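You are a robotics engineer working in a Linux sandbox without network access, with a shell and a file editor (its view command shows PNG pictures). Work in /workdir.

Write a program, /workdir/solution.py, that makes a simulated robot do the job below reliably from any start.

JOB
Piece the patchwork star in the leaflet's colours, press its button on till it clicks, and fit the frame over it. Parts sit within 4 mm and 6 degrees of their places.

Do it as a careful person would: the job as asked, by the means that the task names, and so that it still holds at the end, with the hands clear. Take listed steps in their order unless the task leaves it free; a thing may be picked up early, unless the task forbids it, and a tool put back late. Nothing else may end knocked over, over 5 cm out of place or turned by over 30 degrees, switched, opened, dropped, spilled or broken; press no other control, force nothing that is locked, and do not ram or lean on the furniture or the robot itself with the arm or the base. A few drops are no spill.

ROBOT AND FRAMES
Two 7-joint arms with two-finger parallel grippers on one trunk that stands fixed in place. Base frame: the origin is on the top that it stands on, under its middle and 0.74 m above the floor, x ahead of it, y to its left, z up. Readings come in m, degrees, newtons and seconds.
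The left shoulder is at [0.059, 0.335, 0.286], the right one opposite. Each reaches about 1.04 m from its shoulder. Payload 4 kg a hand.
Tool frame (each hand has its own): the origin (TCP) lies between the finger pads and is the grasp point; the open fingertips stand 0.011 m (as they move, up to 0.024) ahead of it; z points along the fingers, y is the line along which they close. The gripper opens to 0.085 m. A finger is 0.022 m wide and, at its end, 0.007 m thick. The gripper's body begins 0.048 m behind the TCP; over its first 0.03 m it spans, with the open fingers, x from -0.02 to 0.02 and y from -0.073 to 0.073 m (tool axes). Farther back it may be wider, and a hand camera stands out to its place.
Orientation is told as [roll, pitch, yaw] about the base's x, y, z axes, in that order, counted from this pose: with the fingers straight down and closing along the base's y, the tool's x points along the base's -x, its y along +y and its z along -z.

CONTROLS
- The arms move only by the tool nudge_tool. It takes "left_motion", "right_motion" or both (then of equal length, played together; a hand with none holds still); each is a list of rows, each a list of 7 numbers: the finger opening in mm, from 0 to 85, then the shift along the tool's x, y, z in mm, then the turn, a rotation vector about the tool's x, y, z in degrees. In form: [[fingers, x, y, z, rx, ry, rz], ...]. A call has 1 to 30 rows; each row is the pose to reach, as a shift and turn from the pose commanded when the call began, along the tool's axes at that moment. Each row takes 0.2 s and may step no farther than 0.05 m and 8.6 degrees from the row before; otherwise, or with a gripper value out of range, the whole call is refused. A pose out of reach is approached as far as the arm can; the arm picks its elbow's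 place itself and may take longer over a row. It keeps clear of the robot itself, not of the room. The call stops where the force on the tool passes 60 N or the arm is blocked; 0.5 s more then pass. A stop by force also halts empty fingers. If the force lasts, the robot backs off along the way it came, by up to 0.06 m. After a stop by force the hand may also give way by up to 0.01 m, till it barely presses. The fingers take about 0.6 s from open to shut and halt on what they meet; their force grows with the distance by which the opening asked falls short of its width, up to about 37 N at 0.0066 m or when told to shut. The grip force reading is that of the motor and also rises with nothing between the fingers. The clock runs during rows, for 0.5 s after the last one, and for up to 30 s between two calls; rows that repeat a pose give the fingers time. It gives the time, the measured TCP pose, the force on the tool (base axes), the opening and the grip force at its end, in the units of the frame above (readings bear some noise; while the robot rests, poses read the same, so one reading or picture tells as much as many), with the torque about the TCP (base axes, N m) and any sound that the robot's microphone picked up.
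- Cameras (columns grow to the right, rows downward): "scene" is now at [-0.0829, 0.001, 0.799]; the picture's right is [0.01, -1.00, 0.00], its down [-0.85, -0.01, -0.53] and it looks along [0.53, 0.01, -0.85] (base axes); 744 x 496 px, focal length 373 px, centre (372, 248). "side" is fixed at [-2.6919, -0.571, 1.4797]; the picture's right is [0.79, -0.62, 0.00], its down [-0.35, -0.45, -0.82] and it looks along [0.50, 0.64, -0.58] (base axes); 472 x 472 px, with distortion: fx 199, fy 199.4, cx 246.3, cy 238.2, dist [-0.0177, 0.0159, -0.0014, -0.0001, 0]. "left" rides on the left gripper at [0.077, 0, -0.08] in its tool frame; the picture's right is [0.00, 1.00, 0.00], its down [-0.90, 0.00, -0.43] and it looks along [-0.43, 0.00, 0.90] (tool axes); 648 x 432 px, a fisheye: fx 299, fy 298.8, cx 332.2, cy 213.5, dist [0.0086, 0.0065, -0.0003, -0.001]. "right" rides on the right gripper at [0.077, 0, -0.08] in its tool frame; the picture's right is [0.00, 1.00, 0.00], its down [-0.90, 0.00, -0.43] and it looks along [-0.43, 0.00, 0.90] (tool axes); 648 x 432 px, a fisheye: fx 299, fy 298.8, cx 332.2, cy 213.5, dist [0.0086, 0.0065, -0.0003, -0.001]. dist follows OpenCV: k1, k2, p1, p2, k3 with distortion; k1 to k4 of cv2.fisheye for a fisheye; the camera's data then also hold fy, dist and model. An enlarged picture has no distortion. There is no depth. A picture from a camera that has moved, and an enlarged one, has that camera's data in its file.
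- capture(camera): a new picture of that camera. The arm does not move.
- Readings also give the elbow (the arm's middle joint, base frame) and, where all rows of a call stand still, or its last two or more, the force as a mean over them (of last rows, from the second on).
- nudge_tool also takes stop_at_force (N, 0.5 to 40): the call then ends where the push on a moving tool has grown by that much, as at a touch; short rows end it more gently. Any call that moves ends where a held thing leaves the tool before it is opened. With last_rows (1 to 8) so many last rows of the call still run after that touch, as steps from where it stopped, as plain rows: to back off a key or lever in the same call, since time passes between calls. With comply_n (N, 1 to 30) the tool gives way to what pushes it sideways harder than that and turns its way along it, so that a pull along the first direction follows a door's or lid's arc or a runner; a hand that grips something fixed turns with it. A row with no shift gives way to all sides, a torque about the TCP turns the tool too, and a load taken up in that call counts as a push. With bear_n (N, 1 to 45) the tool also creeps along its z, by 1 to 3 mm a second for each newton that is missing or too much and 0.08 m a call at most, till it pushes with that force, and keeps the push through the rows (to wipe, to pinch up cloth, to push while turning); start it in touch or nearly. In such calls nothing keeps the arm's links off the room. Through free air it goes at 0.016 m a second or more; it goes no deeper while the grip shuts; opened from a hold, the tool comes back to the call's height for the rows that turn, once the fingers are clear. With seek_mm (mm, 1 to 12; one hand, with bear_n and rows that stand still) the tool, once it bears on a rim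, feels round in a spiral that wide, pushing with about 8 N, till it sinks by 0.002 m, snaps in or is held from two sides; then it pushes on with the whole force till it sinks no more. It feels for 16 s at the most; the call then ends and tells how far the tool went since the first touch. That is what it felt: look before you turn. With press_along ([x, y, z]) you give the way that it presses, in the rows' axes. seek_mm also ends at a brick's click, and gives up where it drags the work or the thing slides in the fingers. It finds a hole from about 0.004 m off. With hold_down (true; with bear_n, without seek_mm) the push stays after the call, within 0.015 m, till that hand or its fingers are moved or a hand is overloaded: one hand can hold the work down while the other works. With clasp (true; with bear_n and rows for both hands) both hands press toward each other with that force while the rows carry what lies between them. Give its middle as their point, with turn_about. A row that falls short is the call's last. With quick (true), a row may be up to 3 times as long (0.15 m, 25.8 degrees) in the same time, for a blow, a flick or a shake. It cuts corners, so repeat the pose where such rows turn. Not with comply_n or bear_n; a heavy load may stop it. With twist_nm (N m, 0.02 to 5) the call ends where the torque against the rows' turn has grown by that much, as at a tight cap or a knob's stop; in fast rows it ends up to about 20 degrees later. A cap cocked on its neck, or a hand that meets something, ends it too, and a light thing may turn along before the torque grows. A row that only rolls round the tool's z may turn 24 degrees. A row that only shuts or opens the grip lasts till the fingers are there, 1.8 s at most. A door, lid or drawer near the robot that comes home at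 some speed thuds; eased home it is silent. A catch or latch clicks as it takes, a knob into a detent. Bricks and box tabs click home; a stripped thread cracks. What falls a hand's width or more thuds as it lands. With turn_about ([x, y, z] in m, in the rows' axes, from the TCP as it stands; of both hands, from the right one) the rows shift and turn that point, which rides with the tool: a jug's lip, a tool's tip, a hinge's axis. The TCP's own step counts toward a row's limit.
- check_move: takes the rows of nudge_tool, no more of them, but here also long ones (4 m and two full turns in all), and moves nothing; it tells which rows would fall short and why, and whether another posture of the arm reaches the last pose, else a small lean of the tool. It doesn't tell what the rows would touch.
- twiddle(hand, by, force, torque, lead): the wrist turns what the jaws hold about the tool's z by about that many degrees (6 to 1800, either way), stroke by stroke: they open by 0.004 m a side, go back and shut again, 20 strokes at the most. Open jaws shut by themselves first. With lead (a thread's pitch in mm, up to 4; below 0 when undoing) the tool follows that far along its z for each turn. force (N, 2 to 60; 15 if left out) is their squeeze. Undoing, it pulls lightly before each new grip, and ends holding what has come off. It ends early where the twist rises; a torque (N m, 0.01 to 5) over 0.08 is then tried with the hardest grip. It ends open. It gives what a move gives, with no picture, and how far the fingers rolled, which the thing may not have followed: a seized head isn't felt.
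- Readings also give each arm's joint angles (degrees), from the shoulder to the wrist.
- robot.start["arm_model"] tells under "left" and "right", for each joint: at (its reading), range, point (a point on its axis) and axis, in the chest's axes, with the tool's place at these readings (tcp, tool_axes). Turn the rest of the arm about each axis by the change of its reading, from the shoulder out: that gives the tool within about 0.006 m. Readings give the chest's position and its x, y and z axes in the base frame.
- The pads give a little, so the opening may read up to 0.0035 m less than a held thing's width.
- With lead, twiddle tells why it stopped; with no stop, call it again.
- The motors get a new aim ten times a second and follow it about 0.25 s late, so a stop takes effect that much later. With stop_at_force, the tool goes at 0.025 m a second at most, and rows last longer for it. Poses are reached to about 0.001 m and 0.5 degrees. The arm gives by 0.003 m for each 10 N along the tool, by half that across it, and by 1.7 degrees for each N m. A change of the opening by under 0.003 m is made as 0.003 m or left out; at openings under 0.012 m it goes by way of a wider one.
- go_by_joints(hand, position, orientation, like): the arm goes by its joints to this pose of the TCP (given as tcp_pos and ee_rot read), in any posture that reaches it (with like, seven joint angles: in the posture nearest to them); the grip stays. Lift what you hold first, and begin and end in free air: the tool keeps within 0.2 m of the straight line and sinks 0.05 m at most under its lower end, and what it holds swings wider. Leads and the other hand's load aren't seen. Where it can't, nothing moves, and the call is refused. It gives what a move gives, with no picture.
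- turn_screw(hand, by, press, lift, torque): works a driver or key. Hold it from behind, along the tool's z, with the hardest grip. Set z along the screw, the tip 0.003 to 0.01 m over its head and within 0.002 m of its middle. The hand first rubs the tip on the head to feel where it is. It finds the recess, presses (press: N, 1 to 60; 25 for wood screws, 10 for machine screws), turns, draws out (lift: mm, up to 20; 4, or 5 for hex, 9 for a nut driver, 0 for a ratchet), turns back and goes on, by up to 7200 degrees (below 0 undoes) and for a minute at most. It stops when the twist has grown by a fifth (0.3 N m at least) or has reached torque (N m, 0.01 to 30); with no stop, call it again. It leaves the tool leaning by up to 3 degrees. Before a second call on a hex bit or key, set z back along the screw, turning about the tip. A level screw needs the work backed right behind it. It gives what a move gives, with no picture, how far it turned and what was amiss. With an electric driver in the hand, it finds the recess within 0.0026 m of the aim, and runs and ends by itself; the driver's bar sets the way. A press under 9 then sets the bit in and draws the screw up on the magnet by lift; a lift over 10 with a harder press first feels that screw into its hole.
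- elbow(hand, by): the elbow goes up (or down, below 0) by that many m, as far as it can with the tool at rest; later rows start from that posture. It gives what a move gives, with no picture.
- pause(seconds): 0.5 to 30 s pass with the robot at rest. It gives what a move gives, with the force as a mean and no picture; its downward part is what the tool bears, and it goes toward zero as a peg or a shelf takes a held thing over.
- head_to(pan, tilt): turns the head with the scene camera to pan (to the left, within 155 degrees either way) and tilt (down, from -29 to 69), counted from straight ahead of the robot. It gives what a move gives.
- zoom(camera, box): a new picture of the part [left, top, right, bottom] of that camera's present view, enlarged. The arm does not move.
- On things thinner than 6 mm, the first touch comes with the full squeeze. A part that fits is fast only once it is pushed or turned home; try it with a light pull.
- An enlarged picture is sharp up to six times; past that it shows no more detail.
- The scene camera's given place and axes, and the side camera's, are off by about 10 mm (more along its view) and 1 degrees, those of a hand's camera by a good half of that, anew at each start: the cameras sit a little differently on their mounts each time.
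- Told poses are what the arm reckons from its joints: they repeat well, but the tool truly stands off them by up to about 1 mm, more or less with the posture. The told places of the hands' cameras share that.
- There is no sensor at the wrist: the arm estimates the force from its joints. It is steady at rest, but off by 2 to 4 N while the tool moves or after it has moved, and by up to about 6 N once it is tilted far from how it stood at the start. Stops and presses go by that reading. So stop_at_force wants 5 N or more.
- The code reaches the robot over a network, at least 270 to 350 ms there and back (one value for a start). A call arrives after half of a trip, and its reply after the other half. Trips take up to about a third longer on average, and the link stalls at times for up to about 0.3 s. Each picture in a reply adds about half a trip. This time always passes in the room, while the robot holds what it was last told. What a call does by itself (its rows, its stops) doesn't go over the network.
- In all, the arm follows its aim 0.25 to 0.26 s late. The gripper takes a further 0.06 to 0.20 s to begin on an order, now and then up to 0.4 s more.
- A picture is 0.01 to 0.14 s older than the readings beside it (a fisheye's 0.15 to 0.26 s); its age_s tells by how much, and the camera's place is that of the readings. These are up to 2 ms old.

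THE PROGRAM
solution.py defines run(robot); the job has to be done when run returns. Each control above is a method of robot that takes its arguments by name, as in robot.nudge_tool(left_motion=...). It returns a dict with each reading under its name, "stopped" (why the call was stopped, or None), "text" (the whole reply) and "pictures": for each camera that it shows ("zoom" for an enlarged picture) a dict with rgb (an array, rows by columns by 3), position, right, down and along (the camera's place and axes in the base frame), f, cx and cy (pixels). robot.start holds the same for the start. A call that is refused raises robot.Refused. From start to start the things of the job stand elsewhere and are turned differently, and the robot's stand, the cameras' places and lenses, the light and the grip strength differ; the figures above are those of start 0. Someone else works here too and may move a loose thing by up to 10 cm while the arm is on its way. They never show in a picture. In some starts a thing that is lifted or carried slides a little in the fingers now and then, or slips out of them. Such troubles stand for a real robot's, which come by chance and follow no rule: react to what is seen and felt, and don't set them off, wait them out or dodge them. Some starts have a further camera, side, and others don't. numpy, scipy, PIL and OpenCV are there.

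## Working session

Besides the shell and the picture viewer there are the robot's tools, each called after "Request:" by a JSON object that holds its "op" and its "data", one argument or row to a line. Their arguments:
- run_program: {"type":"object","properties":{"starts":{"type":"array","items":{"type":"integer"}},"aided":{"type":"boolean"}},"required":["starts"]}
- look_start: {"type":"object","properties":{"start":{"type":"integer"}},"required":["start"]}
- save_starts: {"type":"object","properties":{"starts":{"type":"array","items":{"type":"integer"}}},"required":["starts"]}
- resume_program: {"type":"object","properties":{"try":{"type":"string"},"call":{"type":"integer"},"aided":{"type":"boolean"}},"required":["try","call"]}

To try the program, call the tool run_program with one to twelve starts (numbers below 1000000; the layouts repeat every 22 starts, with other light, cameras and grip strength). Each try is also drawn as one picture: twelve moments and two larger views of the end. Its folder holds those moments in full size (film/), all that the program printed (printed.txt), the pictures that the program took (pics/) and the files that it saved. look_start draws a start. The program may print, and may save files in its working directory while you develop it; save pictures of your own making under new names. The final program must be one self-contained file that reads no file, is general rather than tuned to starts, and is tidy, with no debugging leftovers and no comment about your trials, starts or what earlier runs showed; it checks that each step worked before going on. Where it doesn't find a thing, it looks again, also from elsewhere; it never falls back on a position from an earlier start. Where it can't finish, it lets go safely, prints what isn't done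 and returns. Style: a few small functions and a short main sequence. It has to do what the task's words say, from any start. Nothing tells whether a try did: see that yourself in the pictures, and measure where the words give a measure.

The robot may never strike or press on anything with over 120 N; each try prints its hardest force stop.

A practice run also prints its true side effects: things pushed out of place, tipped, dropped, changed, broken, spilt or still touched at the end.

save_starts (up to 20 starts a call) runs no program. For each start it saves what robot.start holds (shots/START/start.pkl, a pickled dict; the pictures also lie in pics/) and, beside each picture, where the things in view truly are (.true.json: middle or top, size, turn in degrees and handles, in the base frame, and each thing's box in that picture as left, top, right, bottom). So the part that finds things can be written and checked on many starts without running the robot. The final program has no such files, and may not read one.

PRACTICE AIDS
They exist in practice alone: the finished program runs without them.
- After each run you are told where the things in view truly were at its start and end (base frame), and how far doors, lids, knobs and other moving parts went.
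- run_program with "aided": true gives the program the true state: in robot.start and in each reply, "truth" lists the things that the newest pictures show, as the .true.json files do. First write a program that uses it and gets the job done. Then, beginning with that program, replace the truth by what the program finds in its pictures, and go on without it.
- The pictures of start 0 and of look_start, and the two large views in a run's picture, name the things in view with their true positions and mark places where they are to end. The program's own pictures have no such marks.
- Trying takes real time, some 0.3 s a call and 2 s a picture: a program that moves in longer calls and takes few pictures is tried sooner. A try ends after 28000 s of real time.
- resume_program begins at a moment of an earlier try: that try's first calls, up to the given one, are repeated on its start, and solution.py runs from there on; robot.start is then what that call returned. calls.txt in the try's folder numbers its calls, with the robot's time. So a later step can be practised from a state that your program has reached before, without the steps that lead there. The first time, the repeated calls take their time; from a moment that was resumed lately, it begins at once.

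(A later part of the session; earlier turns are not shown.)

```bash
cd /workdir; cat show; ./show 034/71 290 509 q | grep -v check_patches | cut -c1-190 | head -150
```

```text
#!/usr/bin/env python3
import sys,re
t=open('/workdir/runs/'+sys.argv[1].replace('/','_start')+'/log.txt').read()
a=int(sys.argv[2]) if len(sys.argv)>2 else 0; b=int(sys.argv[3]) if len(sys.argv)>3 else 1e9; n=0
for l in t.split('\n'):
    m=re.match(r'#(\d+)',l)
    if m: n=int(m.group(1))
    if 'q' not in sys.argv[4:]: l=re.sub(r' q \[[^\]]*\]','',l)
    l=re.sub(r'stopped in (row \d+) \(\w+ hand\): the force on the tool changed[^O]*',r'FORCE \1 ',l)
    if a<=n<=b: print(l[:260])
#290 fit measure green diamond s=0.75 [259.1 -135.2 4.1] yaw 135.0 tilt 0.0 d [-0.5 0.2 0.0 0.0 0.0 -0.0]
#291 t549.8 l n2 g50 [259.0 -134.8 59.7] [-0.1 0.0 112.6] F [0.4 -0.2 0.2] gap 50.4 q [57 44 -14 92 14 45 -11] OFF [-0.1 0.4 0.4][0.0 -0.1 0.1]
#292 t552.1 l n7 g50 [258.7 -135.3 39.7] [-0.1 0.0 112.6] F [0.2 -0.2 0.6] gap 50.4 q [58 46 -13 93 14 42 -11] OFF [-0.4 -0.1 0.4][0.0 -0.1 0.1]
#293 t553.7 l n2 g26 [258.6 -135.4 39.9] [-0.1 0.0 112.6] F [0.2 -0.2 0.6] gap 34.4 q [58 46 -13 93 14 42 -11] OFF [-0.5 -0.2 0.6][0.0 -0.1 0.1]
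#294 t557.8 l n15 g26 [519.3 108.1 89.5] [0.1 -0.2 179.9] F [-0.8 -1.0 -1.0] gap 34.4 q [26 40 1 90 -1 49 -24] OFF [-0.2 0.8 0.1][-0.1 0.2 0.1]
#295 fit measure_load green diamond s=0.82 [518.0 107.5 53.4] yaw -157.9 tilt 0.7 d [1.3 0.1 -1.0 0.4 0.8 -0.3]
#295 fit measure_load green diamond s=0.67 [518.0 107.1 54.2] yaw -157.4 tilt 0.2 d [1.4 0.4 -0.1 -0.0 0.0 0.2]
#296 fit measure_tray wooden tray s=0.78 [475.5 88.2 16.1] yaw 44.8 tilt 0.0 d [-2.0 -0.3 0.0 0.0 0.0 0.0]
#297 t560.5 l n2 g26 [516.6 105.4 76.8] [0.1 -0.6 179.9] F [0.2 0.9 -0.2] gap 34.4 q [26 41 1 90 -1 47 -24] OFF [-0.3 -0.3 -0.1][-0.2 -0.1 -0.1]
#298 t562.7 l n7 g26 [517.4 106.4 64.1] [0.0 -0.4 179.9] F [0.4 2.2 8.0] gap 34.4 q [26 42 1 91 -1 45 -24] OFF [0.5 0.7 3.7][-0.1 -0.3 -0.1]
#299 t565.0 l n2 g42 [517.3 106.4 64.1] [0.0 -0.3 179.9] F [0.5 0.0 -0.3] gap 42.3 q [26 42 1 91 -1 45 -24] OFF [0.4 0.7 3.7][-0.1 -0.4 -0.1]
#300 t566.9 l n5 g42 [516.0 105.8 99.6] [0.0 -0.8 179.9] F [-0.5 1.1 -1.4] gap 42.3 q [26 39 1 89 -1 51 -24] OFF [-0.9 0.1 0.5][-0.1 0.1 -0.1]
#301 fit measure green diamond s=0.77 [519.1 105.6 16.1] yaw -157.5 tilt 0.0 d [-0.7 0.4 0.0 0.0 0.0 0.2]
#302 t570.7 l n8 g85 [431.8 132.1 184.2] [0.0 9.9 134.8] F [0.7 0.0 -0.3] gap 84.8 q [14 18 -14 111 2 41 16] OFF [-0.1 -0.0 0.2][0.1 0.1 -0.0]
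#303 == install brass button
#303 == bring brass button
#304 t575.2 l n7 g40 [614.5 -21.5 88.2] [-0.1 -0.1 125.3] F [0.1 -0.4 -0.2] gap 40.0 q [28 59 -10 50 9 70 17] OFF [-0.4 0.1 -0.4][0.1 -0.0 0.3]
#305 fit measure brass button s=0.70 [614.2 -19.7 4.1] yaw 0.0 tilt 0.0 d [0.1 0.2 0.0 0.0 0.0 0.0]
#306 t577.9 l n2 g40 [613.9 -19.4 50.1] [-0.1 0.1 119.8] F [1.0 -0.8 -0.4] gap 40.0 q [27 61 -11 53 11 65 22] OFF [-0.3 0.3 -0.5][-0.0 -0.1 -0.2]
#307 t580.0 l n6 g40 [614.8 -19.5 31.5] [-0.1 0.1 119.9] F [0.4 -0.5 2.7] gap 40.0 q [27 63 -11 53 11 64 22] OFF [0.6 0.2 0.9][-0.0 -0.1 -0.1]
#308 t581.8 l n2 g16 [614.3 -20.9 33.1] [0.0 0.2 120.3] F [0.1 -0.3 2.3] gap 23.2 q [27 63 -11 53 11 64 21] OFF [0.1 -1.2 2.5][-0.2 -0.1 0.3]
#309 t584.7 l n9 g16 [477.3 88.7 81.4] [0.0 -0.2 119.9] F [0.3 -1.5 -0.1] gap 23.2 q [21 39 -12 96 11 45 20] OFF [-0.3 0.6 0.5][0.2 0.1 -0.0]
#310 fit measure_load brass button s=0.77 [476.8 89.4 52.8] yaw -0.1 tilt 0.3 d [-0.5 0.6 -2.1 -0.5 -0.2 0.0]
#310 fit measure_load brass button s=0.54 [477.2 88.5 54.8] yaw -0.1 tilt 0.2 d [-0.0 -0.3 -0.1 0.0 -0.0 -0.0]
#311 fit measure_tray wooden tray s=0.72 [476.6 90.0 16.1] yaw 44.7 tilt 0.0 d [0.6 2.0 0.0 0.0 0.0 -0.3]
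#312 t587.5 l n2 g16 [476.0 91.1 72.0] [0.0 0.0 120.0] F [-1.3 0.5 3.0] gap 23.2 q [21 40 -12 97 11 43 20] OFF [0.1 -0.1 2.0][-0.3 0.1 0.3]
#313 t589.1 l n4 g16 [476.0 91.2 69.4] [-0.1 0.1 119.9] F [-5.7 2.7 15.5] gap 23.2 q [21 40 -12 97 11 43 20] OFF [0.1 0.0 8.0][-0.4 -0.1 0.2]
#314 t591.1 l n2 g31 [476.2 91.3 69.2] [0.0 -0.1 120.0] F [-0.2 -1.2 0.3] gap 31.1 q [21 40 -12 97 11 43 20] OFF [0.0 0.0 0.0][-0.0 -0.0 -0.0]
#315 t593.0 l n5 g31 [475.5 91.4 97.1] [0.0 0.0 120.0] F [0.4 -1.0 -1.5] gap 31.1 q [21 37 -13 96 11 47 20] OFF [0.0 0.0 0.0][0.0 0.0 -0.0]
#316 fit measure brass button s=0.33 [473.9 95.1 36.1] yaw -0.3 tilt 0.0 d [-2.7 5.1 0.0 0.0 0.0 -0.0]
#316 == examine brass button
#317 t595.3 l n4 g85 [433.1 133.4 166.5] [-0.4 9.7 134.4] F [0.3 -0.7 -0.1] gap 85.1 q [14 20 -14 112 3 38 15] OFF [0.0 -0.6 0.1][0.5 -0.1 -0.2]
#318 t597.0 l n4 g85 [389.6 49.1 166.1] [-0.3 9.9 134.4] F [-0.1 -0.6 0.4] gap 85.1 q [29 21 -13 111 7 38 -1] OFF [-0.2 -0.5 -0.3][0.1 -0.1 -0.2]
#320 t599.7 l n5 g85 [518.9 176.0 166.4] [-0.2 9.9 134.4] F [-0.8 -1.3 0.5] gap 85.1 q [5 27 -14 100 2 43 26] OFF [1.0 -0.0 0.0][0.1 -0.0 -0.2]
#322 t602.0 l n4 g85 [391.9 175.7 166.7] [-0.3 10.0 134.4] F [1.1 -1.1 -0.2] gap 85.1 q [7 14 -16 121 0 35 21] OFF [0.3 -0.2 0.3][0.1 -0.2 -0.2]
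#323 fit pose_in brass button s=0.64 [476.4 90.7 41.3] yaw 9.6 tilt 29.4 d [-1.8 1.0 0.5 23.1 28.0 10.2]
   -> ('[475.1 93.7 47.2]', 29)
#323 == bring brass button
#324 t612.9 l n4 g40 [476.8 98.7 104.8] [6.3 12.5 127.1] F [0.3 -0.2 -1.2] gap 39.5 q [7 34 -20 105 0 33 30] OFF [0.6 -0.8 -0.2][0.2 0.0 -0.2]
#325 t615.4 l n2 g40 [476.6 99.6 86.5] [6.3 12.5 127.1] F [0.5 -1.1 0.3] gap 39.5 q [7 36 -20 106 0 30 30] OFF [0.4 0.1 0.1][0.2 0.0 -0.2]
#326 t617.7 l n7 g40 [474.3 98.6 67.9] [6.2 12.5 127.1] F [1.1 -0.5 2.9] gap 39.5 q [8 38 -19 107 0 27 30] OFF [-0.1 0.4 1.4][0.3 -0.0 -0.1]
#327 t619.4 l n2 g16 [474.3 98.6 68.4] [6.2 12.9 127.1] F [-0.3 -0.1 3.0] gap 24.1 q [7 38 -19 108 0 27 30] OFF [-0.1 0.4 1.9][-0.1 -0.3 -0.1]
#328 t622.0 l n8 g16 [480.1 84.8 110.0] [-0.1 -16.3 119.6] F [0.1 -0.6 0.1] gap 24.1 q [29 46 -9 77 13 72 17] OFF [0.6 -0.1 0.6][0.3 0.1 -0.1]
#329 fit measure_load brass button s=0.71 [476.4 90.2 82.1] yaw -0.3 tilt 1.9 d [-0.9 0.2 -2.2 1.5 0.7 0.1]
#329 fit measure_load brass button s=0.41 [477.1 88.2 83.8] yaw -0.6 tilt 0.3 d [-0.1 -1.7 -0.5 -0.0 0.0 -0.2]
#330 fit measure_tray wooden tray s=0.66 [476.1 91.0 16.1] yaw 44.8 tilt 0.0 d [0.3 1.1 0.0 0.0 0.0 0.1]
#331 t624.8 l n2 g16 [476.5 89.5 70.5] [0.0 -14.3 119.6] F [-0.1 -0.4 1.7] gap 24.1 q [28 47 -9 82 14 64 16] OFF [-0.3 -0.0 0.8][0.1 -0.0 -0.0]
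#332 t626.4 l n4 g16 [476.4 89.5 67.0] [-0.1 -14.3 119.6] F [-3.0 1.8 9.0] gap 23.5 q [28 47 -9 83 14 63 16] OFF [-0.4 -0.0 4.9][0.2 -0.1 -0.1]
#333 t628.4 l n2 g32 [476.3 89.4 67.0] [0.0 -14.4 119.6] F [0.5 0.0 -1.0] gap 31.6 q [28 47 -9 82 14 63 16] OFF [-0.5 -0.1 4.9][0.2 0.0 -0.0]
#334 t630.3 l n5 g32 [476.7 88.9 103.8] [0.0 -14.3 119.6] F [-0.6 -0.4 -0.9] gap 31.6 q [28 44 -9 81 13 68 17] OFF [-0.1 -0.6 0.4][0.1 -0.0 -0.0]
#335 fit measure brass button s=0.31 [471.2 96.6 36.1] yaw -0.2 tilt 0.0 d [-4.9 5.6 0.0 0.0 0.0 0.0]
#335 == examine brass button
#336 t632.9 l n5 g85 [432.4 135.3 166.4] [0.0 9.9 134.6] F [0.5 -0.5 -0.4] gap 84.8 q [14 20 -13 112 2 38 16] OFF [-0.0 0.3 0.0][0.1 0.1 -0.2]
#337 t634.6 l n4 g85 [389.3 50.2 166.3] [0.0 9.8 134.6] F [0.6 0.3 -0.6] gap 84.8 q [29 20 -12 111 6 38 0] OFF [0.0 -0.5 -0.1][0.1 0.1 -0.1]
#339 t637.2 l n5 g85 [517.5 177.3 166.1] [0.1 9.8 134.6] F [-0.7 -1.3 -0.3] gap 84.8 q [5 27 -13 100 2 43 26] OFF [0.3 -0.1 -0.3][0.1 0.2 -0.1]
#341 t639.4 l n4 g85 [391.0 176.6 166.2] [-0.1 9.9 134.6] F [0.7 -0.6 0.2] gap 84.8 q [7 14 -15 122 0 35 22] OFF [0.2 -0.5 -0.2][0.1 -0.0 -0.1]
#342 fit pose_in brass button s=0.59 [475.8 89.8 41.1] yaw 5.6 tilt 28.6 d [-1.7 1.5 0.6 23.1 31.4 -5.8]
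   -> ('[472.9 91.2 47.0]', 28)
#342 == bring brass button
#343 t650.4 l n4 g40 [469.6 87.9 103.8] [-7.1 3.6 140.8] F [-0.6 0.2 -0.5] gap 40.3 q [34 33 -1 102 11 40 -4] OFF [0.4 0.1 -0.7][0.0 0.0 -0.1]
#344 t652.7 l n2 g40 [469.5 88.1 86.6] [-7.1 3.7 140.9] F [0.2 -0.2 0.6] gap 40.3 q [34 35 0 103 11 37 -5] OFF [0.3 0.3 0.0][-0.0 -0.0 -0.0]
#345 t654.8 l n6 g40 [470.3 89.6 67.0] [-7.1 3.7 140.9] F [-0.9 -1.5 0.6] gap 40.3 q [34 37 0 104 12 34 -5] OFF [-0.4 -0.1 0.3][-0.0 -0.0 -0.0]
#346 t656.4 l n2 g16 [470.4 89.7 67.3] [-7.0 3.7 140.9] F [0.1 -0.5 0.6] gap 24.1 q [34 37 0 104 12 34 -5] OFF [-0.3 -0.0 0.6][-0.1 0.0 -0.0]
#347 t658.9 l n8 g16 [480.2 82.8 108.0] [0.2 -24.1 119.8] F [0.1 -0.7 -0.5] gap 24.1 q [33 51 -6 68 13 83 17] OFF [-0.1 -0.8 0.6][-0.0 0.2 0.1]
#348 fit measure_load brass button s=0.56 [475.2 91.0 82.7] yaw -0.4 tilt 0.9 d [-0.6 0.8 -0.6 -0.3 0.6 -0.3]
#348 fit measure_load brass button s=0.46 [475.8 90.3 83.3] yaw -0.5 tilt 0.4 d [-0.0 0.1 -0.0 -0.1 0.1 -0.3]
#349 fit measure_tray wooden tray s=0.56 [475.2 91.3 16.1] yaw 44.8 tilt 0.0 d [-0.4 0.8 0.0 0.0 0.0 -0.0]
#350 t661.7 l n2 g16 [477.1 87.5 67.9] [-0.3 -23.8 120.0] F [-0.2 1.1 0.4] gap 24.1 q [33 53 -6 72 14 76 16] OFF [0.1 -0.2 1.0][-0.1 -0.0 -0.2]
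#351 t663.2 l n3 g16 [477.1 87.5 67.7] [-0.4 -23.8 120.1] F [-3.2 2.7 10.9] gap 24.1 q [33 54 -6 72 14 76 16] OFF [0.1 -0.2 5.9][-0.0 -0.1 -0.1]
#352 t665.1 l n2 g32 [476.8 87.5 67.5] [-0.3 -23.8 120.0] F [-0.4 1.1 -0.5] gap 32.8 q [33 54 -6 72 14 76 16] OFF [0.0 0.0 0.0][-0.0 0.0 0.0]
#353 t666.9 l n5 g32 [477.1 87.3 101.5] [-0.3 -23.8 120.0] F [0.4 0.5 -1.4] gap 32.8 q [33 51 -6 70 14 80 17] OFF [0.0 0.0 0.0][-0.0 0.0 0.0]
#354 fit measure brass button s=0.30 [469.9 98.0 36.1] yaw -0.2 tilt 0.0 d [-5.3 6.7 0.0 0.0 0.0 0.0]
#354 == examine brass button
#355 t669.7 l n6 g85 [430.8 135.1 166.3] [0.1 10.0 134.8] F [0.7 -0.3 -0.9] gap 85.1 q [15 19 -11 113 1 38 18] OFF [-0.8 -0.1 -0.1][-0.1 0.1 0.0]
#356 t671.4 l n4 g85 [388.1 50.0 166.3] [0.0 9.8 134.8] F [1.0 0.7 -1.0] gap 85.1 q [31 20 -10 111 5 38 0] OFF [-0.2 -0.8 -0.0][0.2 0.1 0.0]
#358 t674.0 l n5 g85 [516.2 178.4 165.9] [0.1 9.9 134.8] F [-0.3 -2.0 -0.1] gap 85.1 q [6 26 -11 101 0 43 27] OFF [0.1 0.8 -0.4][0.0 0.1 0.0]
#360 t676.2 l n4 g85 [389.1 176.6 166.4] [0.0 9.9 134.8] F [0.9 -0.9 -0.2] gap 85.1 q [9 13 -14 122 0 35 22] OFF [-0.6 -0.6 0.1][0.1 0.0 0.0]
#361 fit pose_in brass button s=0.67 [474.6 91.0 41.1] yaw -91.6 tilt 30.5 d [1.4 1.7 -0.9 22.3 -20.9 7.1]
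   -> ('[473.0 92.6 44.9]', 30)
#361 == bring brass button
#362 t687.9 l n4 g40 [466.3 90.3 103.3] [-10.1 4.5 117.5] F [-0.8 -0.5 0.0] gap 39.5 q [29 31 -7 107 19 33 10] OFF [-0.1 0.1 -0.6][-0.0 -0.0 0.3]
#363 t690.0 l n2 g40 [466.7 90.1 83.8] [-10.1 4.6 117.5] F [-0.1 -0.3 0.9] gap 39.5 q [30 33 -6 108 20 30 9] OFF [0.3 -0.1 -0.3][-0.1 -0.1 0.3]
#364 t692.1 l n6 g40 [469.0 91.9 67.6] [-9.9 4.4 117.0] F [-1.8 0.1 8.0] gap 40.0 q [30 35 -5 109 21 28 9] OFF [-0.5 0.0 3.2][-0.0 0.2 -0.2]
#365 t693.7 l n2 g16 [467.3 90.1 68.2] [-10.0 4.6 116.9] F [-4.8 -0.8 8.0] gap 23.5 q [30 35 -5 109 21 28 9] OFF [-2.2 -1.8 3.8][-0.1 0.0 -0.3]
#366 t696.3 l n8 g16 [479.2 83.9 109.3] [0.0 -24.0 119.7] F [-0.5 -0.2 -1.4] gap 23.5 q [32 51 -7 69 14 82 17] OFF [-0.3 0.1 0.2][0.0 0.0 -0.1]
#367 fit measure_load brass button s=0.51 [473.9 92.9 86.2] yaw -90.0 tilt 4.7 d [-1.6 -1.1 1.6 -1.4 4.4 0.4]
#367 fit measure_load brass button s=0.37 [473.6 92.9 85.5] yaw -90.5 tilt 0.1 d [-1.6 -1.4 0.9 -0.1 -0.1 -0.2]
#368 fit measure_tray wooden tray s=0.55 [475.5 91.4 16.1] yaw 44.7 tilt 0.0 d [0.3 -0.2 0.0 0.0 0.0 -0.0]
#369 t699.1 l n2 g16 [478.5 86.8 68.3] [0.8 -19.1 119.1] F [-1.2 -0.9 3.7] gap 23.2 q [30 51 -8 76 14 71 17] OFF [0.6 -0.9 2.3][-0.1 -0.2 0.1]
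#370 t700.6 l n3 g16 [478.5 86.8 68.3] [0.7 -19.1 119.1] F [-2.2 -0.1 8.9] gap 23.2 q [30 51 -8 76 14 71 17] OFF [0.6 -0.9 5.9][-0.1 -0.2 0.0]
#371 t702.5 l n2 g31 [478.3 86.9 68.2] [0.7 -19.1 119.1] F [-1.5 0.0 -1.2] gap 31.1 q [30 51 -8 76 14 71 17] OFF [0.0 0.0 0.0][0.0 0.0 0.0]
#372 t704.4 l n5 g31 [478.9 87.9 102.7] [0.8 -19.6 119.1] F [0.0 -0.2 -0.7] gap 31.1 q [30 48 -8 74 13 76 18] OFF [0.0 0.0 0.0][0.0 0.0 0.0]
#373 fit measure brass button s=0.29 [471.2 98.6 36.1] yaw -90.3 tilt 0.0 d [-7.2 -4.4 0.0 0.0 0.0 0.0]
#373 == examine brass button
#374 t707.2 l n6 g85 [431.8 136.1 166.7] [0.2 10.0 134.9] F [1.7 -1.1 -0.9] gap 85.1 q [14 19 -13 113 1 38 17] OFF [-0.1 0.7 0.3][-0.1 0.1 0.1]
#375 t708.9 l n4 g85 [388.1 51.1 166.3] [0.1 9.9 134.9] F [1.0 0.2 -1.4] gap 85.1 q [30 20 -12 111 5 38 0] OFF [-0.7 -0.1 -0.2][0.0 0.1 0.1]
#377 t711.4 l n5 g85 [517.4 177.8 166.0] [0.2 10.2 134.7] F [0.6 -1.5 0.3] gap 85.1 q [5 27 -13 101 1 43 27] OFF [0.8 -0.2 -0.5][-0.2 -0.0 -0.1]
#379 t713.6 l n4 g85 [389.3 177.4 166.4] [0.1 10.3 134.7] F [0.6 -0.8 -0.2] gap 85.1 q [7 13 -15 122 0 34 22] OFF [-1.0 -0.1 -0.1][-0.2 -0.2 -0.1]
#380 fit pose_in brass button s=0.62 [475.0 92.2 41.6] yaw -93.9 tilt 29.4 d [-0.2 -0.2 2.3 -2.0 2.9 -1.2]
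   -> ('[473.7 93.8 45.5]', 33)
#380 == bring brass button
#381 t724.4 l n4 g40 [475.6 100.5 104.5] [11.2 7.1 149.2] F [0.3 -0.1 -0.8] gap 39.5 q [11 34 -14 103 -6 37 14] OFF [-0.4 -0.9 -0.9][-0.0 -0.1 -0.3]
#382 t726.7 l n2 g40 [475.2 101.7 84.7] [11.2 7.2 149.2] F [0.1 -1.2 0.0] gap 39.5 q [10 36 -14 105 -6 34 14] OFF [-0.8 0.3 0.2][-0.1 -0.1 -0.3]
#383 t729.0 l n7 g40 [474.5 98.6 68.4] [10.9 7.1 149.3] F [-0.5 1.0 6.9] gap 40.0 q [11 38 -13 105 -6 31 14] OFF [0.5 0.5 3.5][0.2 -0.2 -0.1]
#384 t730.5 l n2 g16 [475.4 98.8 68.2] [11.1 7.2 149.5] F [-0.9 1.6 5.1] gap 23.2 q [11 38 -14 105 -6 31 14] OFF [1.4 0.7 3.3][0.0 -0.2 0.1]
#385 t733.0 l n8 g16 [482.3 86.7 112.3] [-0.2 -23.9 149.8] F [0.0 -1.1 -0.9] gap 23.2 q [27 52 -4 64 3 86 -2] OFF [-0.6 -0.4 0.4][0.1 -0.2 -0.0]
#386 fit measure_load brass button s=0.63 [472.5 92.2 88.6] yaw -90.8 tilt 7.3 d [-1.2 -2.5 1.1 -6.8 2.8 -0.4]
#386 fit measure_load brass button s=0.30 [473.7 91.8 88.2] yaw -90.5 tilt 0.1 d [-0.8 -1.3 0.6 -0.0 -0.1 -0.2]
#387 fit measure_tray wooden tray s=0.48 [474.7 90.5 16.1] yaw 45.0 tilt 0.0 d [-1.2 0.0 0.0 0.0 0.0 0.3]
#388 t735.9 l n3 g16 [477.4 88.5 69.0] [-1.0 -16.6 150.8] F [-2.9 -0.5 2.9] gap 23.2 q [28 50 -4 77 3 69 -3] OFF [-0.7 0.3 2.3][0.1 0.1 0.1]
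#389 t737.4 l n3 g16 [477.5 88.5 69.0] [-1.0 -16.6 150.8] F [-4.9 0.7 10.5] gap 23.2 q [28 50 -4 77 3 69 -3] OFF [-0.6 0.3 6.3][0.1 0.1 0.1]
#390 t739.3 l n2 g31 [477.5 88.6 68.9] [-1.1 -16.5 150.8] F [0.6 -0.9 -1.5] gap 31.1 q [28 50 -4 77 4 69 -3] OFF [0.0 0.0 0.0][-0.0 0.0 -0.0]
#391 t741.2 l n5 g31 [477.7 88.0 103.1] [-1.1 -16.5 150.8] F [-0.6 -0.6 -2.0] gap 31.1 q [28 47 -4 76 3 73 -3] OFF [0.0 0.0 0.0][-0.0 0.0 -0.0]
#392 fit measure brass button s=0.34 [465.1 97.3 36.1] yaw 5.0 tilt 0.0 d [-1.1 2.6 0.0 0.0 0.0 -0.0]
#392 == examine brass button
#393 t744.0 l n6 g85 [430.7 134.8 166.3] [0.1 10.2 135.0] F [-0.1 -0.8 -0.7] gap 85.1 q [14 19 -13 113 1 37 16] OFF [-0.2 0.5 -0.1][-0.2 -0.1 -0.1]
#394 t745.6 l n4 g85 [388.3 49.4 165.8] [0.1 10.1 135.1] F [0.2 -0.6 -0.9] gap 85.1 q [30 20 -12 111 5 38 0] OFF [0.2 -0.5 -0.5][-0.1 0.0 0.1]
#396 t748.2 l n5 g85 [515.8 177.6 165.7] [0.2 10.1 135.1] F [-0.2 -1.4 -0.8] gap 85.1 q [5 27 -13 101 1 43 27] OFF [0.5 0.4 -0.6][-0.1 0.1 0.0]
#398 t750.4 l n4 g85 [389.0 176.1 165.8] [0.1 10.2 135.0] F [0.3 -1.7 -0.8] gap 85.1 q [8 13 -15 122 0 34 22] OFF [-0.0 -0.1 -0.5][-0.1 -0.1 -0.0]
#399 fit pose_in brass button s=0.66 [472.3 92.2 40.8] yaw -94.7 tilt 25.1 d [-2.2 5.7 0.0 5.9 -7.5 -5.0]
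   -> ('[470.8 93.3 44.9]', 27)
#399 == bring brass button
#400 t762.8 l n4 g40 [468.2 91.0 100.2] [-5.1 2.5 132.9] F [-0.8 -0.1 0.7] gap 39.5 q [27 34 -7 102 13 41 3] OFF [0.3 -0.0 -1.0][-0.1 0.1 -0.0]
#401 t765.0 l n2 g40 [467.9 90.8 84.2] [-5.1 2.5 132.8] F [0.8 0.2 0.7] gap 39.5 q [28 36 -7 102 14 38 2] OFF [-0.0 -0.2 -0.4][-0.1 0.1 -0.1]
#402 t767.1 l n6 g40 [469.1 91.8 66.0] [-5.1 2.5 132.8] F [0.0 0.5 3.4] gap 40.0 q [28 37 -6 103 14 35 2] OFF [-0.1 -0.5 1.3][-0.1 0.1 -0.1]
#403 t769.0 l n2 g16 [468.6 91.1 66.7] [-4.9 2.5 132.7] F [-2.1 -0.9 3.8] gap 24.4 q [28 37 -6 103 14 36 2] OFF [-0.6 -1.2 2.0][-0.2 0.2 -0.3]
#404 t771.5 l n8 g16 [479.6 83.2 105.8] [0.2 -23.7 120.1] F [-0.9 -0.8 -0.4] gap 24.4 q [31 51 -9 69 15 82 15] OFF [0.6 0.1 -0.0][-0.4 0.0 0.1]
#405 fit measure_load brass button s=0.45 [473.5 91.6 83.0] yaw -89.4 tilt 3.8 d [-1.2 -1.8 2.0 -1.0 4.0 0.5]
#405 fit measure_load brass button s=0.30 [473.3 92.3 82.2] yaw -89.8 tilt 0.4 d [-1.9 -2.0 1.2 0.0 0.0 0.0]
#406 fit measure_tray wooden tray s=0.57 [475.7 91.2 16.1] yaw 44.8 tilt 0.0 d [1.1 -0.3 0.0 0.0 0.0 -0.3]
#407 t774.4 l n2 g16 [478.7 87.0 67.6] [0.9 -19.8 118.9] F [-1.3 -1.0 3.8] gap 24.1 q [29 52 -9 75 15 72 16] OFF [0.3 -0.5 2.4][0.0 -0.2 -0.1]
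#408 t775.6 l n2 g16 [478.7 86.8 67.6] [0.9 -19.9 119.0] F [-3.5 -0.3 10.4] gap 24.1 q [29 52 -9 75 15 72 16] OFF [0.3 -0.7 5.0][0.1 -0.1 0.0]
#409 t778.0 l n2 g32 [478.6 86.9 67.6] [0.8 -19.8 119.0] F [-0.9 -1.6 -0.4] gap 31.9 q [29 52 -9 75 15 72 16] OFF [0.0 0.0 0.0][0.0 0.0 0.0]
#410 t779.8 l n5 g32 [479.1 87.2 103.7] [1.2 -19.9 118.9] F [0.4 -0.1 -0.9] gap 31.9 q [29 49 -10 73 14 76 17] OFF [0.0 0.0 0.0][0.0 0.0 0.0]
#411 fit measure brass button s=0.30 [471.1 97.1 36.1] yaw 0.0 tilt 0.0 d [1.2 1.7 0.0 0.0 0.0 0.0]
#411 == examine brass button
#412 t782.7 l n6 g85 [432.2 136.5 166.2] [-0.2 9.9 134.9] F [-0.7 -0.3 -1.8] gap 85.1 q [13 19 -14 113 3 38 15] OFF [0.1 1.4 -0.2][0.2 -0.1 0.2]
#413 t784.3 l n4 g85 [388.9 51.4 166.1] [0.1 10.0 134.8] F [0.9 0.0 0.5] gap 85.1 q [28 20 -13 111 6 38 -1] OFF [-0.2 0.3 -0.2][-0.1 0.1 -0.0]
#415 t786.9 l n5 g85 [517.2 178.6 166.5] [0.1 10.0 134.9] F [-1.6 -2.0 -0.5] gap 85.1 q [4 27 -14 101 2 43 26] OFF [0.4 0.6 0.2][-0.1 0.1 0.1]
#417 t789.1 l n4 g85 [389.7 177.7 165.8] [0.1 10.1 134.8] F [0.9 -0.5 0.6] gap 85.1 q [6 13 -17 122 0 34 21] OFF [-0.7 0.2 -0.5][-0.2 0.0 -0.0]
#418 fit pose_in brass button s=0.63 [475.1 91.0 41.9] yaw -69.7 tilt 29.3 d [0.0 0.0 2.4 0.1 -0.6 0.9]
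   -> ('[473.5 92.4 45.6]', 29)
#418 == bring brass button
#419 t802.3 l n5 g40 [465.5 88.3 105.0] [-12.5 2.3 115.2] F [-0.6 0.4 0.2] gap 39.5 q [31 32 -8 107 25 36 6] OFF [-0.0 -0.5 -0.0][-0.3 -0.0 0.0]
#420 t804.4 l n2 g40 [465.0 89.2 84.4] [-12.7 1.9 115.2] F [-0.1 -1.2 0.2] gap 39.5 q [32 34 -6 108 26 33 4] OFF [-0.5 0.4 -0.2][0.1 -0.0 0.0]
#421 t806.6 l n6 g40 [469.1 90.4 68.7] [-12.7 1.9 115.3] F [-1.2 -0.5 2.6] gap 39.5 q [32 36 -5 108 27 31 4] FORCE row 6 OFF [0.0 0.0 0.0][-0.0 -0.0 -0.0]
>> Trouble: the fingers have missed the brass button
#421 == let_go
#422 t808.0 l n2 g48 [469.0 90.4 68.6] [-12.7 1.9 115.2] F [-1.2 -0.5 2.4] gap 47.6 q [32 36 -5 108 27 30 3] OFF [-0.1 0.0 -0.1][-0.0 -0.0 -0.1]
#423 t809.9 l n5 g48 [463.7 87.7 104.9] [-12.7 1.9 115.3] F [-0.5 -2.5 -2.0] gap 47.6 q [32 32 -8 107 25 36 6] OFF [0.5 0.2 -0.1][-0.0 0.0 -0.0]
```

```bash
cd /workdir; cat src/b_vision.py
```

```text
# ---------------------------------------------------------------- pictures

# colour: the ranges of its hue, saturation and value
COLOURS = {"red": ((-12, 18), (0.43, 1), (0.4, 1)), "orange": ((19, 62), (0.25, 1), (0.5, 1)),
           "green": ((75, 165), (0.17, 1), (0.35, 1)), "blue": ((190, 250), (0.2, 1), (0.33, 1)),
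           "pink": ((-45, 24), (0.08, 0.47), (0.55, 1)), "cream": ((30, 100), (0, 0.42), (0.55, 1)),
           "brass": ((25, 62), (0.3, 1), (0.42, 1)), "brown": ((5, 36), (0.25, 1), (0.12, 0.9)),
           "wooden": ((18, 60), (0.25, 1), (0.25, 1)), "mat": ((-90, 270), (0, 0.3), (0.03, 0.55))}


class View:
    """An undistorted picture, the pose of the camera that took it, and the fingers that stand in it."""

    def __init__(self, picture, correction=np.eye(4)):
        axes = Rotation.from_matrix(np.c_[picture["right"], picture["down"], picture["along"]]).as_matrix()
        self.pose = pose_of(1000 * np.array(picture["position"]), axes) @ correction
        self.eye, self.rgb, self.fingers = self.pose[:3, 3], np.float32(picture["rgb"]), []
        self.focal, self.centre = picture["f"], np.array([picture["cx"], picture["cy"]]) - 0.5

    def project(self, points):
        local = apply(inv(self.pose), points)
        return local[..., :2] / np.maximum(local[..., 2:], 1e-3) * self.focal + self.centre

    def rays(self, pixels):
        local = np.c_[(pixels - self.centre) / self.focal, np.ones(len(pixels))]
        return local @ self.pose[:3, :3].T / norm(local, axis=1, keepdims=True)

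    def shows(self, pixels, border=4):
        return ((pixels > border) & (pixels < np.array(self.rgb.shape[1::-1]) - 1 - border)).all(-1)

    def sees(self, points, others):
        clear = [other.meets(self.eye, points, 0.3) > 1 for other in (*self.fingers, *others)]
        return np.all([self.shows(self.project(points)), *clear], axis=0)

    def grain(self, point):
        """The size of a pixel at this point."""
        return norm(point - self.eye) / self.focal

    def sample(self, pixels, border=cv2.BORDER_REPLICATE):
        return cv2.remap(self.rgb, np.float32(np.clip(pixels, -9, 9999)), None, cv2.INTER_LINEAR, borderMode=border)


def hsv(rgb):
    hue, saturation, value = np.moveaxis(cv2.cvtColor(np.float32(rgb) / 255, cv2.COLOR_RGB2HSV), -1, 0)
    return (hue + 90) % 360 - 90, saturation, np.minimum(value, 1)


def has_colour(rgb, colour):
    _, saturation, value = channels = hsv(rgb)
    inside = np.all([(low <= c) & (c <= high) for c, (low, high) in zip(channels, COLOURS[colour])], axis=0)
    glare = (value > 0.92) & (saturation < 0.3 if colour == "brass" else saturation < 0.1)
    return inside | glare if colour in ("pink", "cream", "brass") else inside


def outline_score(filling, ground, shape, yaw, cell):
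    """At each place, up to 1: how well the one mask fills the shape's outline and the other surrounds it."""
    half = int((shape.radius + 20) / cell)

    def filled(inset):
        outline = corners(shape.sides, inset) @ pose(rz=yaw)[:2, :2].T / cell + half
        return cv2.fillConvexPoly(np.zeros((2 * half + 1,) * 2, np.float32), np.int32(outline * 16), 1, shift=4)

    inside, around = filled(cell / 2), filled(-8 - cell) - filled(-2)
    if shape is FRAME:
        inside, around = inside - filled(27), around + filled(40) - filled(50)
    return sum(cv2.filter2D(np.float32(mask), -1, area / area.sum(), borderType=cv2.BORDER_CONSTANT)
               for mask, area in ((filling, inside), (ground, around))) - 1


def detail(rgb, cell):
    """The fine pattern of a picture with pixels of this size."""
    light = np.log(rgb + 25)
    return cv2.GaussianBlur(light, (0, 0), 0.6 / cell) - cv2.GaussianBlur(light, (0, 0), 1.8 / cell)


def coloured(rgb, colour, cell):
    """Where a picture with pixels of this size has the colour. Orange fabric is told from wood by its stripes."""
    mask = has_colour(cv2.GaussianBlur(rgb, (0, 0), 1.2 / cell), colour)
    if colour == "orange":
        mask &= cv2.GaussianBlur(np.float32(np.abs(detail(rgb[..., 2], cell)) > 0.02), (0, 0), 2 / cell) > 0.5
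    return mask


def shows_underside(views, part, others=()):
    """Whether what is taken for the part's top is its underside: a patch's has no pattern, the button's has a bore."""
    points, normals = part.shape.skin
    top = apply(part.pose, points[(normals[:, 2] > 0.8) & (part.shape.distance(points * [1, 1, 0.5]) < -5.5)])
    values = np.zeros((0, 3))
    for view in views:
        x, y = np.int32(view.project(top[view.sees(top, others)])).T
        values = np.r_[values, detail(view.rgb, view.grain(part.middle))[y, x]]
    if len(values) < 5 or part.shape is FRAME:
        return False
    return np.percentile(values[:, 0], 10) < -0.29 if part.shape is BUTTON else np.median(np.abs(values[:, 2])) < 0.018


def spot(view, shape, colour, middle, radius, least):
    """Things of this shape and colour that stand about as high as the middle: (score, rough thing), best first."""
    cell = 3.0 if shape in (TRAY, FRAME) else 1.25
    steps = np.arange(-radius, radius, cell)
    x, y = np.meshgrid(middle[0] + steps, middle[1] + steps)
    above = view.sample(view.project(np.dstack([x, y, np.full_like(x, middle[2] + shape.height - 3)])),
                        cv2.BORDER_CONSTANT)
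    filling = coloured(above, colour, cell)
    ground = coloured(above, "mat", cell) if shape in (TRAY, FRAME) else ~filling
    filling = ~ground if shape is FRAME else filling  # its varnish mirrors the light
    yaws = np.arange(0, shape.symmetry, 5)
    scores = np.array([outline_score(filling, ground, shape, yaw, cell) for yaw in yaws])
    best, found = scores.max(0), []
    while best.max() > least and len(found) < 12:
        i, j = np.unravel_index(best.argmax(), best.shape)
        where = pose(x[i, j], y[i, j], middle[2], rz=yaws[scores[:, i, j].argmax()])
        found.append((best[i, j], Thing(shape, where, colour)))
        best[np.hypot(x - x[i, j], y - y[i, j]) < 1.5 * min(distance for _, distance in shape.sides)] = 0
    return found


def visible_edges(view, thing, others):
    """The ends, in the thing's own frame, of those of its edges that should show in the view."""
    ends = np.array(thing.shape.ends)
    facing = np.einsum("nfk,nk->nf", thing.shape.faces, apply(inv(thing.pose), view.eye) - ends[:, 0]) > 0
    pixels = view.project(apply(thing.pose, ends))
    drawn = (facing.sum(1) == 1) | (facing.all(1) & thing.shape.creases)
    ends = ends[drawn & view.shows(pixels).all(1) & (norm(pixels[:, 1] - pixels[:, 0], axis=1) > 1.5)]
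    middles = apply(thing.pose, ends.mean(1))
    return ends[(thing.meets(view.eye, middles, -0.05) > 1) & view.sees(middles, others)]


def picture_edges(view, pixels, normals, reach, keep=6):
    """Across each stretch of pixels: the offsets of the strongest colour steps, and their weights from 0 to 1."""
    offsets = np.arange(-reach - 2, reach + 2.1, 0.5)
    along = np.linspace(pixels[:, 0], pixels[:, 1], 14, axis=1)[:, 1:-1]
    grid = along[:, :, None] + offsets[:, None] * normals[:, None, None]
    colours = view.sample(grid.reshape(-1, len(offsets), 2)).reshape(*grid.shape[:3], 3).mean(1)
    step = norm(np.sqrt(colours[:, 4:] + 10) - np.sqrt(colours[:, :-4] + 10), axis=2)
    before, here, after = step[:, :-2], step[:, 1:-1], step[:, 2:]
    peaks = here * (here >= cv2.dilate(step, np.ones((1, 7)))[:, 1:-1])
    exact = offsets[3:-3] + 0.25 * np.clip((after - before) / np.maximum(2 * here - before - after, 1e-6), -1, 1)
    order = np.argsort(-peaks, axis=1)[:, :keep]
    strength = np.take_along_axis(peaks, order, 1) ** 2
    return np.take_along_axis(exact, order, 1), strength / (strength + 0.1 + 0.1 * strength[:, :1])


def best_shift(slopes, offsets, weights):
    """The shift, each part from -1 to 1, that lays the most model edges on picture edges; and their share."""
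    def agreement(shifts, width):
        misses = np.float32(shifts @ slopes.T)[..., None] - np.float32(offsets)
        return np.float32(weights) / (1 + (misses / np.float32(width)) ** 2)

    random, rows = np.random.default_rng(0), np.arange(len(slopes))
    shifts = random.uniform(-1, 1, (2000, 6)) * random.uniform(0.2, 1, (2000, 1))
    for width in np.geomspace(max(norm(slopes, axis=1).mean() / 4, 1.0), 0.7, 7):
        scores = agreement(shifts, width).max(2).mean(1) - 0.01 * (shifts ** 2).sum(1)
        elite = shifts[np.argsort(-scores)[:40]]
        scatter = np.linalg.cholesky(inv(slopes.T @ slopes * 3 / (len(slopes) * width ** 2) + 12 * np.eye(6)))
        shifts = np.r_[elite, np.clip(elite.repeat(20, 0) + random.normal(size=(800, 6)) @ scatter.T, -1.2, 1.2)]
    shift = elite[0]
    for _ in range(8):
        match = agreement(shift, 0.8)
        weighted = slopes.T * match.max(1) ** 2
        shift = np.linalg.solve(weighted @ slopes + np.eye(6), weighted @ offsets[rows, match.argmax(1)])
    return shift, agreement(shift, 1.2).max(1).mean()


def fit(views, thing, spread, others=(), passes=(1.0, 0.3), pivot=np.eye(4)):
    """The thing where its edges show it, and the share of the edges that were found.

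    The spread tells how far to search: three shifts and three turns, of a pivot that is given in the thing's frame.
    """
    def stepped(step):
        return thing.pose @ pivot @ pose(*step) @ inv(pivot)

    def clues(view, ends):
        pixels, middles = view.project(apply(thing.pose, ends)), ends.mean(1)
        normals = (pixels[:, 1] - pixels[:, 0]) @ [[0, -1], [1, 0]]
        normals /= norm(normals, axis=1, keepdims=True)
        moved = np.array([view.project(apply(stepped(step), middles)) for step in np.diag(span / 100)])
        slopes = 100 * ((moved - view.project(apply(thing.pose, middles))) * normals).sum(2).T
        return slopes, *picture_edges(view, pixels, normals, int(np.clip(1.2 * norm(slopes, axis=1).max(), 6, 160)))

    for span in np.outer(passes, spread):
        edges = [(view, visible_edges(view, thing, others)) for view in views]
        if sum(len(ends) for _, ends in edges) < 8:
            return thing, 0.0
        shift, support = best_shift(*map(np.vstack, zip(*(clues(view, ends) for view, ends in edges if len(ends)))))
        thing = thing.at(stepped(shift * span))
    return thing, support


def best_fit(views, guesses, spread, others=(), **options):
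    return max((fit(views, guess, spread, others, **options) for guess in guesses), key=lambda found: found[1])


class Scene:
    """A coarse copy of a view, with the depth and the colour's name that the known things give each pixel."""
    STEP = 3

    def __init__(self, view, known, point):
        self.view, self.cell = view, self.STEP * view.grain(point)
        self.rgb = cv2.GaussianBlur(view.rgb, (0, 0), 1 / view.grain(point))[::self.STEP, ::self.STEP]
        size, known = self.rgb.shape[:2], [*view.fingers, *known]
        rays = view.rays(self.STEP * np.argwhere(np.ones(size))[:, ::-1])
        depth, names = np.full(len(rays), np.inf), np.full(len(rays), "beyond")
        for thing in known:
            meets = thing.meets(view.eye, view.eye + rays, 5 if thing in view.fingers else 0.5)
            front = meets < depth
            depth[front] = meets[front]
            names[front] = thing.colours(view.eye + rays[front] * meets[front, None])
        self.depth, self.names = depth.reshape(size), names.reshape(size)


class Palette:
    """How often each named colour has shown in which tint."""
    BINS = (100, 80, 14)

    def __init__(self):
        self.counts = {}

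    def tints(self, rgb):
        red, green, blue = np.moveaxis(np.log(np.minimum(rgb, 255) + 10), -1, 0)
        bins = np.stack([(red - green + 1.2) / 0.03, (blue - green + 2.2) / 0.04, (green - 2.2) / 0.25])
        return np.ravel_multi_index(np.int32(bins), self.BINS, mode="clip")

    def learn(self, scene):
        for name in np.unique(scene.names):
            samples = scene.rgb[cv2.erode(np.uint8(scene.names == name), np.ones((3, 3))) > 0]
            shaded = np.multiply.outer((0.4, 0.55, 0.75, 1, 1, 1.25), samples)
            counts = np.bincount(self.tints(shaded).ravel(), minlength=np.prod(self.BINS)) * scene.cell
            self.counts[name] = self.counts.get(name, 0) + counts

    def likelihood(self, name, rgb):
        counts = self.counts.get(name, np.zeros(self.BINS)).reshape(self.BINS)
        density = gaussian_filter(counts, (0.8, 1, 1)) + 0.2 * gaussian_filter(counts, (2.5, 3, 3))
        return np.log(density.ravel()[self.tints(rgb)] / max(counts.sum(), 1) + 3e-6)

    def confirms(self, view, thing, others=()):
        """Whether the view shows the top of this upright thing, in its colour."""
        points, grain = thing.surface()[thing.shape.skin[1][:, 2] > 0.8], view.grain(thing.middle)
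        x, y = np.int32(view.project(points[view.sees(points, others)])).T
        rgb = cv2.GaussianBlur(view.rgb, (0, 0), 1 / grain)[y, x]
        own, *ground = [self.likelihood(name, rgb) for name in (thing.colour, "wooden", "mat")]
        fitting = (own > np.max(ground, axis=0)) | coloured(view.rgb, thing.colour, grain)[y, x]
        return fitting.sum() > 0.4 * len(x) and not shows_underside([view], thing, others)


class Evidence(Scene):
    """How much each pixel speaks for a part's colour, or for its bare wood, rather than for what is expected there."""

    def __init__(self, view, known, part, palette):
        super().__init__(view, known, part.middle)
        self.shape, self.distance, expected = part.shape, norm(part.middle - view.eye), np.zeros(self.names.shape)
        for name in np.unique(self.names):
            expected[self.names == name] = palette.likelihood(name, self.rgb[self.names == name])
        wooden, bare, cream = (palette.likelihood(name, self.rgb) for name in ("wooden", "bare", "cream"))
        own = np.array([palette.likelihood(part.colour, self.rgb), np.max([wooden, bare, cream - 2], axis=0)])
        expected = np.maximum(expected, np.where(self.names == "beyond", own[1], -10))  # the table is wooden, too
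        maps, hue = np.tanh((own - np.maximum(expected, -10)) / 2.5), hsv(self.rgb)[0]
        tray = (self.names == "wooden") & (hue < 70)
        if tray.any():  # a patch's wood is a little yellower than the tray's
            maps[1, tray] += np.clip(hue[tray] - np.median(hue[tray]) - 3, -0.4, 1)
        self.maps = np.float32(np.minimum(maps, 1) - np.tanh((own.max(0) - own) / 5))
        self.maps[:, self.names == "hand"] = 0

    def lookup(self, maps, points, layers=0):
        pixels = self.view.project(points)
        shown = self.view.shows(pixels)
        x, y = np.moveaxis(np.int32(pixels * shown[..., None] / self.STEP + 0.5), -1, 0)
        return maps[layers, y, x] * (shown & (norm(points - self.view.eye, axis=-1) < self.depth[y, x] + 4))

    def around(self, points):
        """How much is unexplained around each point."""
        blobs = cv2.morphologyEx(np.float32(self.maps.max(0) > 0.5), cv2.MORPH_OPEN, np.ones((int(5 / self.cell),) * 2))
        return self.lookup(cv2.GaussianBlur(blobs + (self.maps[0] > 0.5), (0, 0), 0.3 * self.shape.radius / self.cell)[None], points)

    def scores(self, poses):
        """How well the part would explain the view in each of the poses."""
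        (points, normals), axes = self.shape.skin, poses[:, :3, :3].transpose(0, 2, 1)
        sight = self.view.eye - poses[:, :3, 3]
        facing = np.maximum(np.einsum("nij,nj->ni", axes, sight / norm(sight, axis=1, keepdims=True)) @ normals.T, 0)
        values = self.lookup(self.maps, points @ axes + poses[:, None, :3, 3], np.int32(points[:, 2] < self.shape.hem))
        lit = np.clip(axes[:, :, 2] @ normals.T + 0.3, 0.3, 1)  # colours tell little in the shade
        return (facing * lit * values).mean(1) * (self.distance / norm(sight, axis=1)) ** 2


def likely_poses(evidence, shape, middle):
    """Poses near the middle, turned any way, in which a part would explain the evidence, the best first."""
    def scattered(poses, shift, turns):
        moved = poses.copy()
        moved[:, :3, 3] += random.normal(0, shift, (len(poses), 3))
        moved[:, :3, :3] = turns.as_matrix() @ poses[:, :3, :3]
        return moved

    def scores(poses):
        return np.concatenate([sum(seen.scores(poses[i:i + 500] @ foot) for seen in evidence)
                               for i in range(0, len(poses), 500)])

    random, foot = np.random.default_rng(0), pose(z=-shape.height / 2)
    turns = Rotation.from_euler("zyz", random.uniform(0, [360, 25 if shape is FRAME else 180, 360], (6000, 3)), True)
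    poses = scattered(np.array([pose(*middle)] * 6000), shape.radius / 5, turns)
    poses = poses[np.argsort(-scores(poses))[:40]]
    for step in shape.radius * np.geomspace(0.15, 0.02, 16):
        turns = Rotation.from_rotvec(random.normal(0, 1.5 * step / shape.radius, (20 * len(poses), 3)))
        trials = np.r_[poses, scattered(np.tile(poses, (20, 1, 1)), step / 2, turns)]
        poses = trials.reshape(21, -1, 4, 4)[scores(trials).reshape(21, -1).argmax(0), np.arange(len(poses))]
    return poses[np.argsort(-scores(poses))] @ foot


def star_in_panel(view, window):
    """The diamonds' colours in a drawing of the framed star, given the corners of the frame's window, or None."""
    def colours(mapping, points):
        cloud = np.array(points)[:, None] + list(product((-6, -3, 0, 3, 6), repeat=2))
        return view.sample(cv2.perspectiveTransform(np.float32(cloud), mapping)).mean(1)

    heights = view.rays(window)[:, 2]
    window = np.roll(window, -np.argmin(heights + np.roll(heights, 1)), axis=0)  # the name plate is drawn lowest
    upright = cv2.getPerspectiveTransform(np.float32(corners(regular(4, 82))), window)
    seen = {shape: colours(upright, [place[:2, 3] for place in places])[None] for shape, places in PLACES.items()}
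    gain = np.array([225, 210, 175]) / seen[SQUARE].mean((0, 1))
    names = ("red", "blue", "orange", "green")
    matches = np.array([has_colour(seen[DIAMOND] * gain, name)[0] for name in names])
    if (matches.sum(1) == 2).all() and (matches.sum(0) == 1).all() and np.ptp(seen[SQUARE] * gain, axis=1).max() < 70:
        return [names[i] for i in matches.argmax(0)]
    return None


def star_in_leaflet(view):
    """The diamonds' colours, in the order of their places, from the largest framed star in the view, or None."""
    light = cv2.morphologyEx(cv2.GaussianBlur(view.rgb.max(2), (0, 0), 1), cv2.MORPH_CLOSE, np.ones((5, 5)))
    windows = []
    for level in range(50, 170, 10):
        outlines, _ = cv2.findContours(np.uint8(light > level), cv2.RETR_LIST, cv2.CHAIN_APPROX_SIMPLE)
        for hull in (cv2.convexHull(outline, clockwise=True) for outline in outlines if cv2.contourArea(outline) > 900):
            window = np.float32(cv2.approxPolyDP(hull, 0.03 * cv2.arcLength(hull, True), True)[:, 0])
            if len(window) == 4 and view.shows(window).all():
                windows.append(window)
    readings = [(cv2.contourArea(window), star_in_panel(view, window)) for window in windows]
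    stars = [star for _, star in readings if star]
    return max(stars, key=lambda star: sum(area for area, other in readings if other == star), default=None)
```

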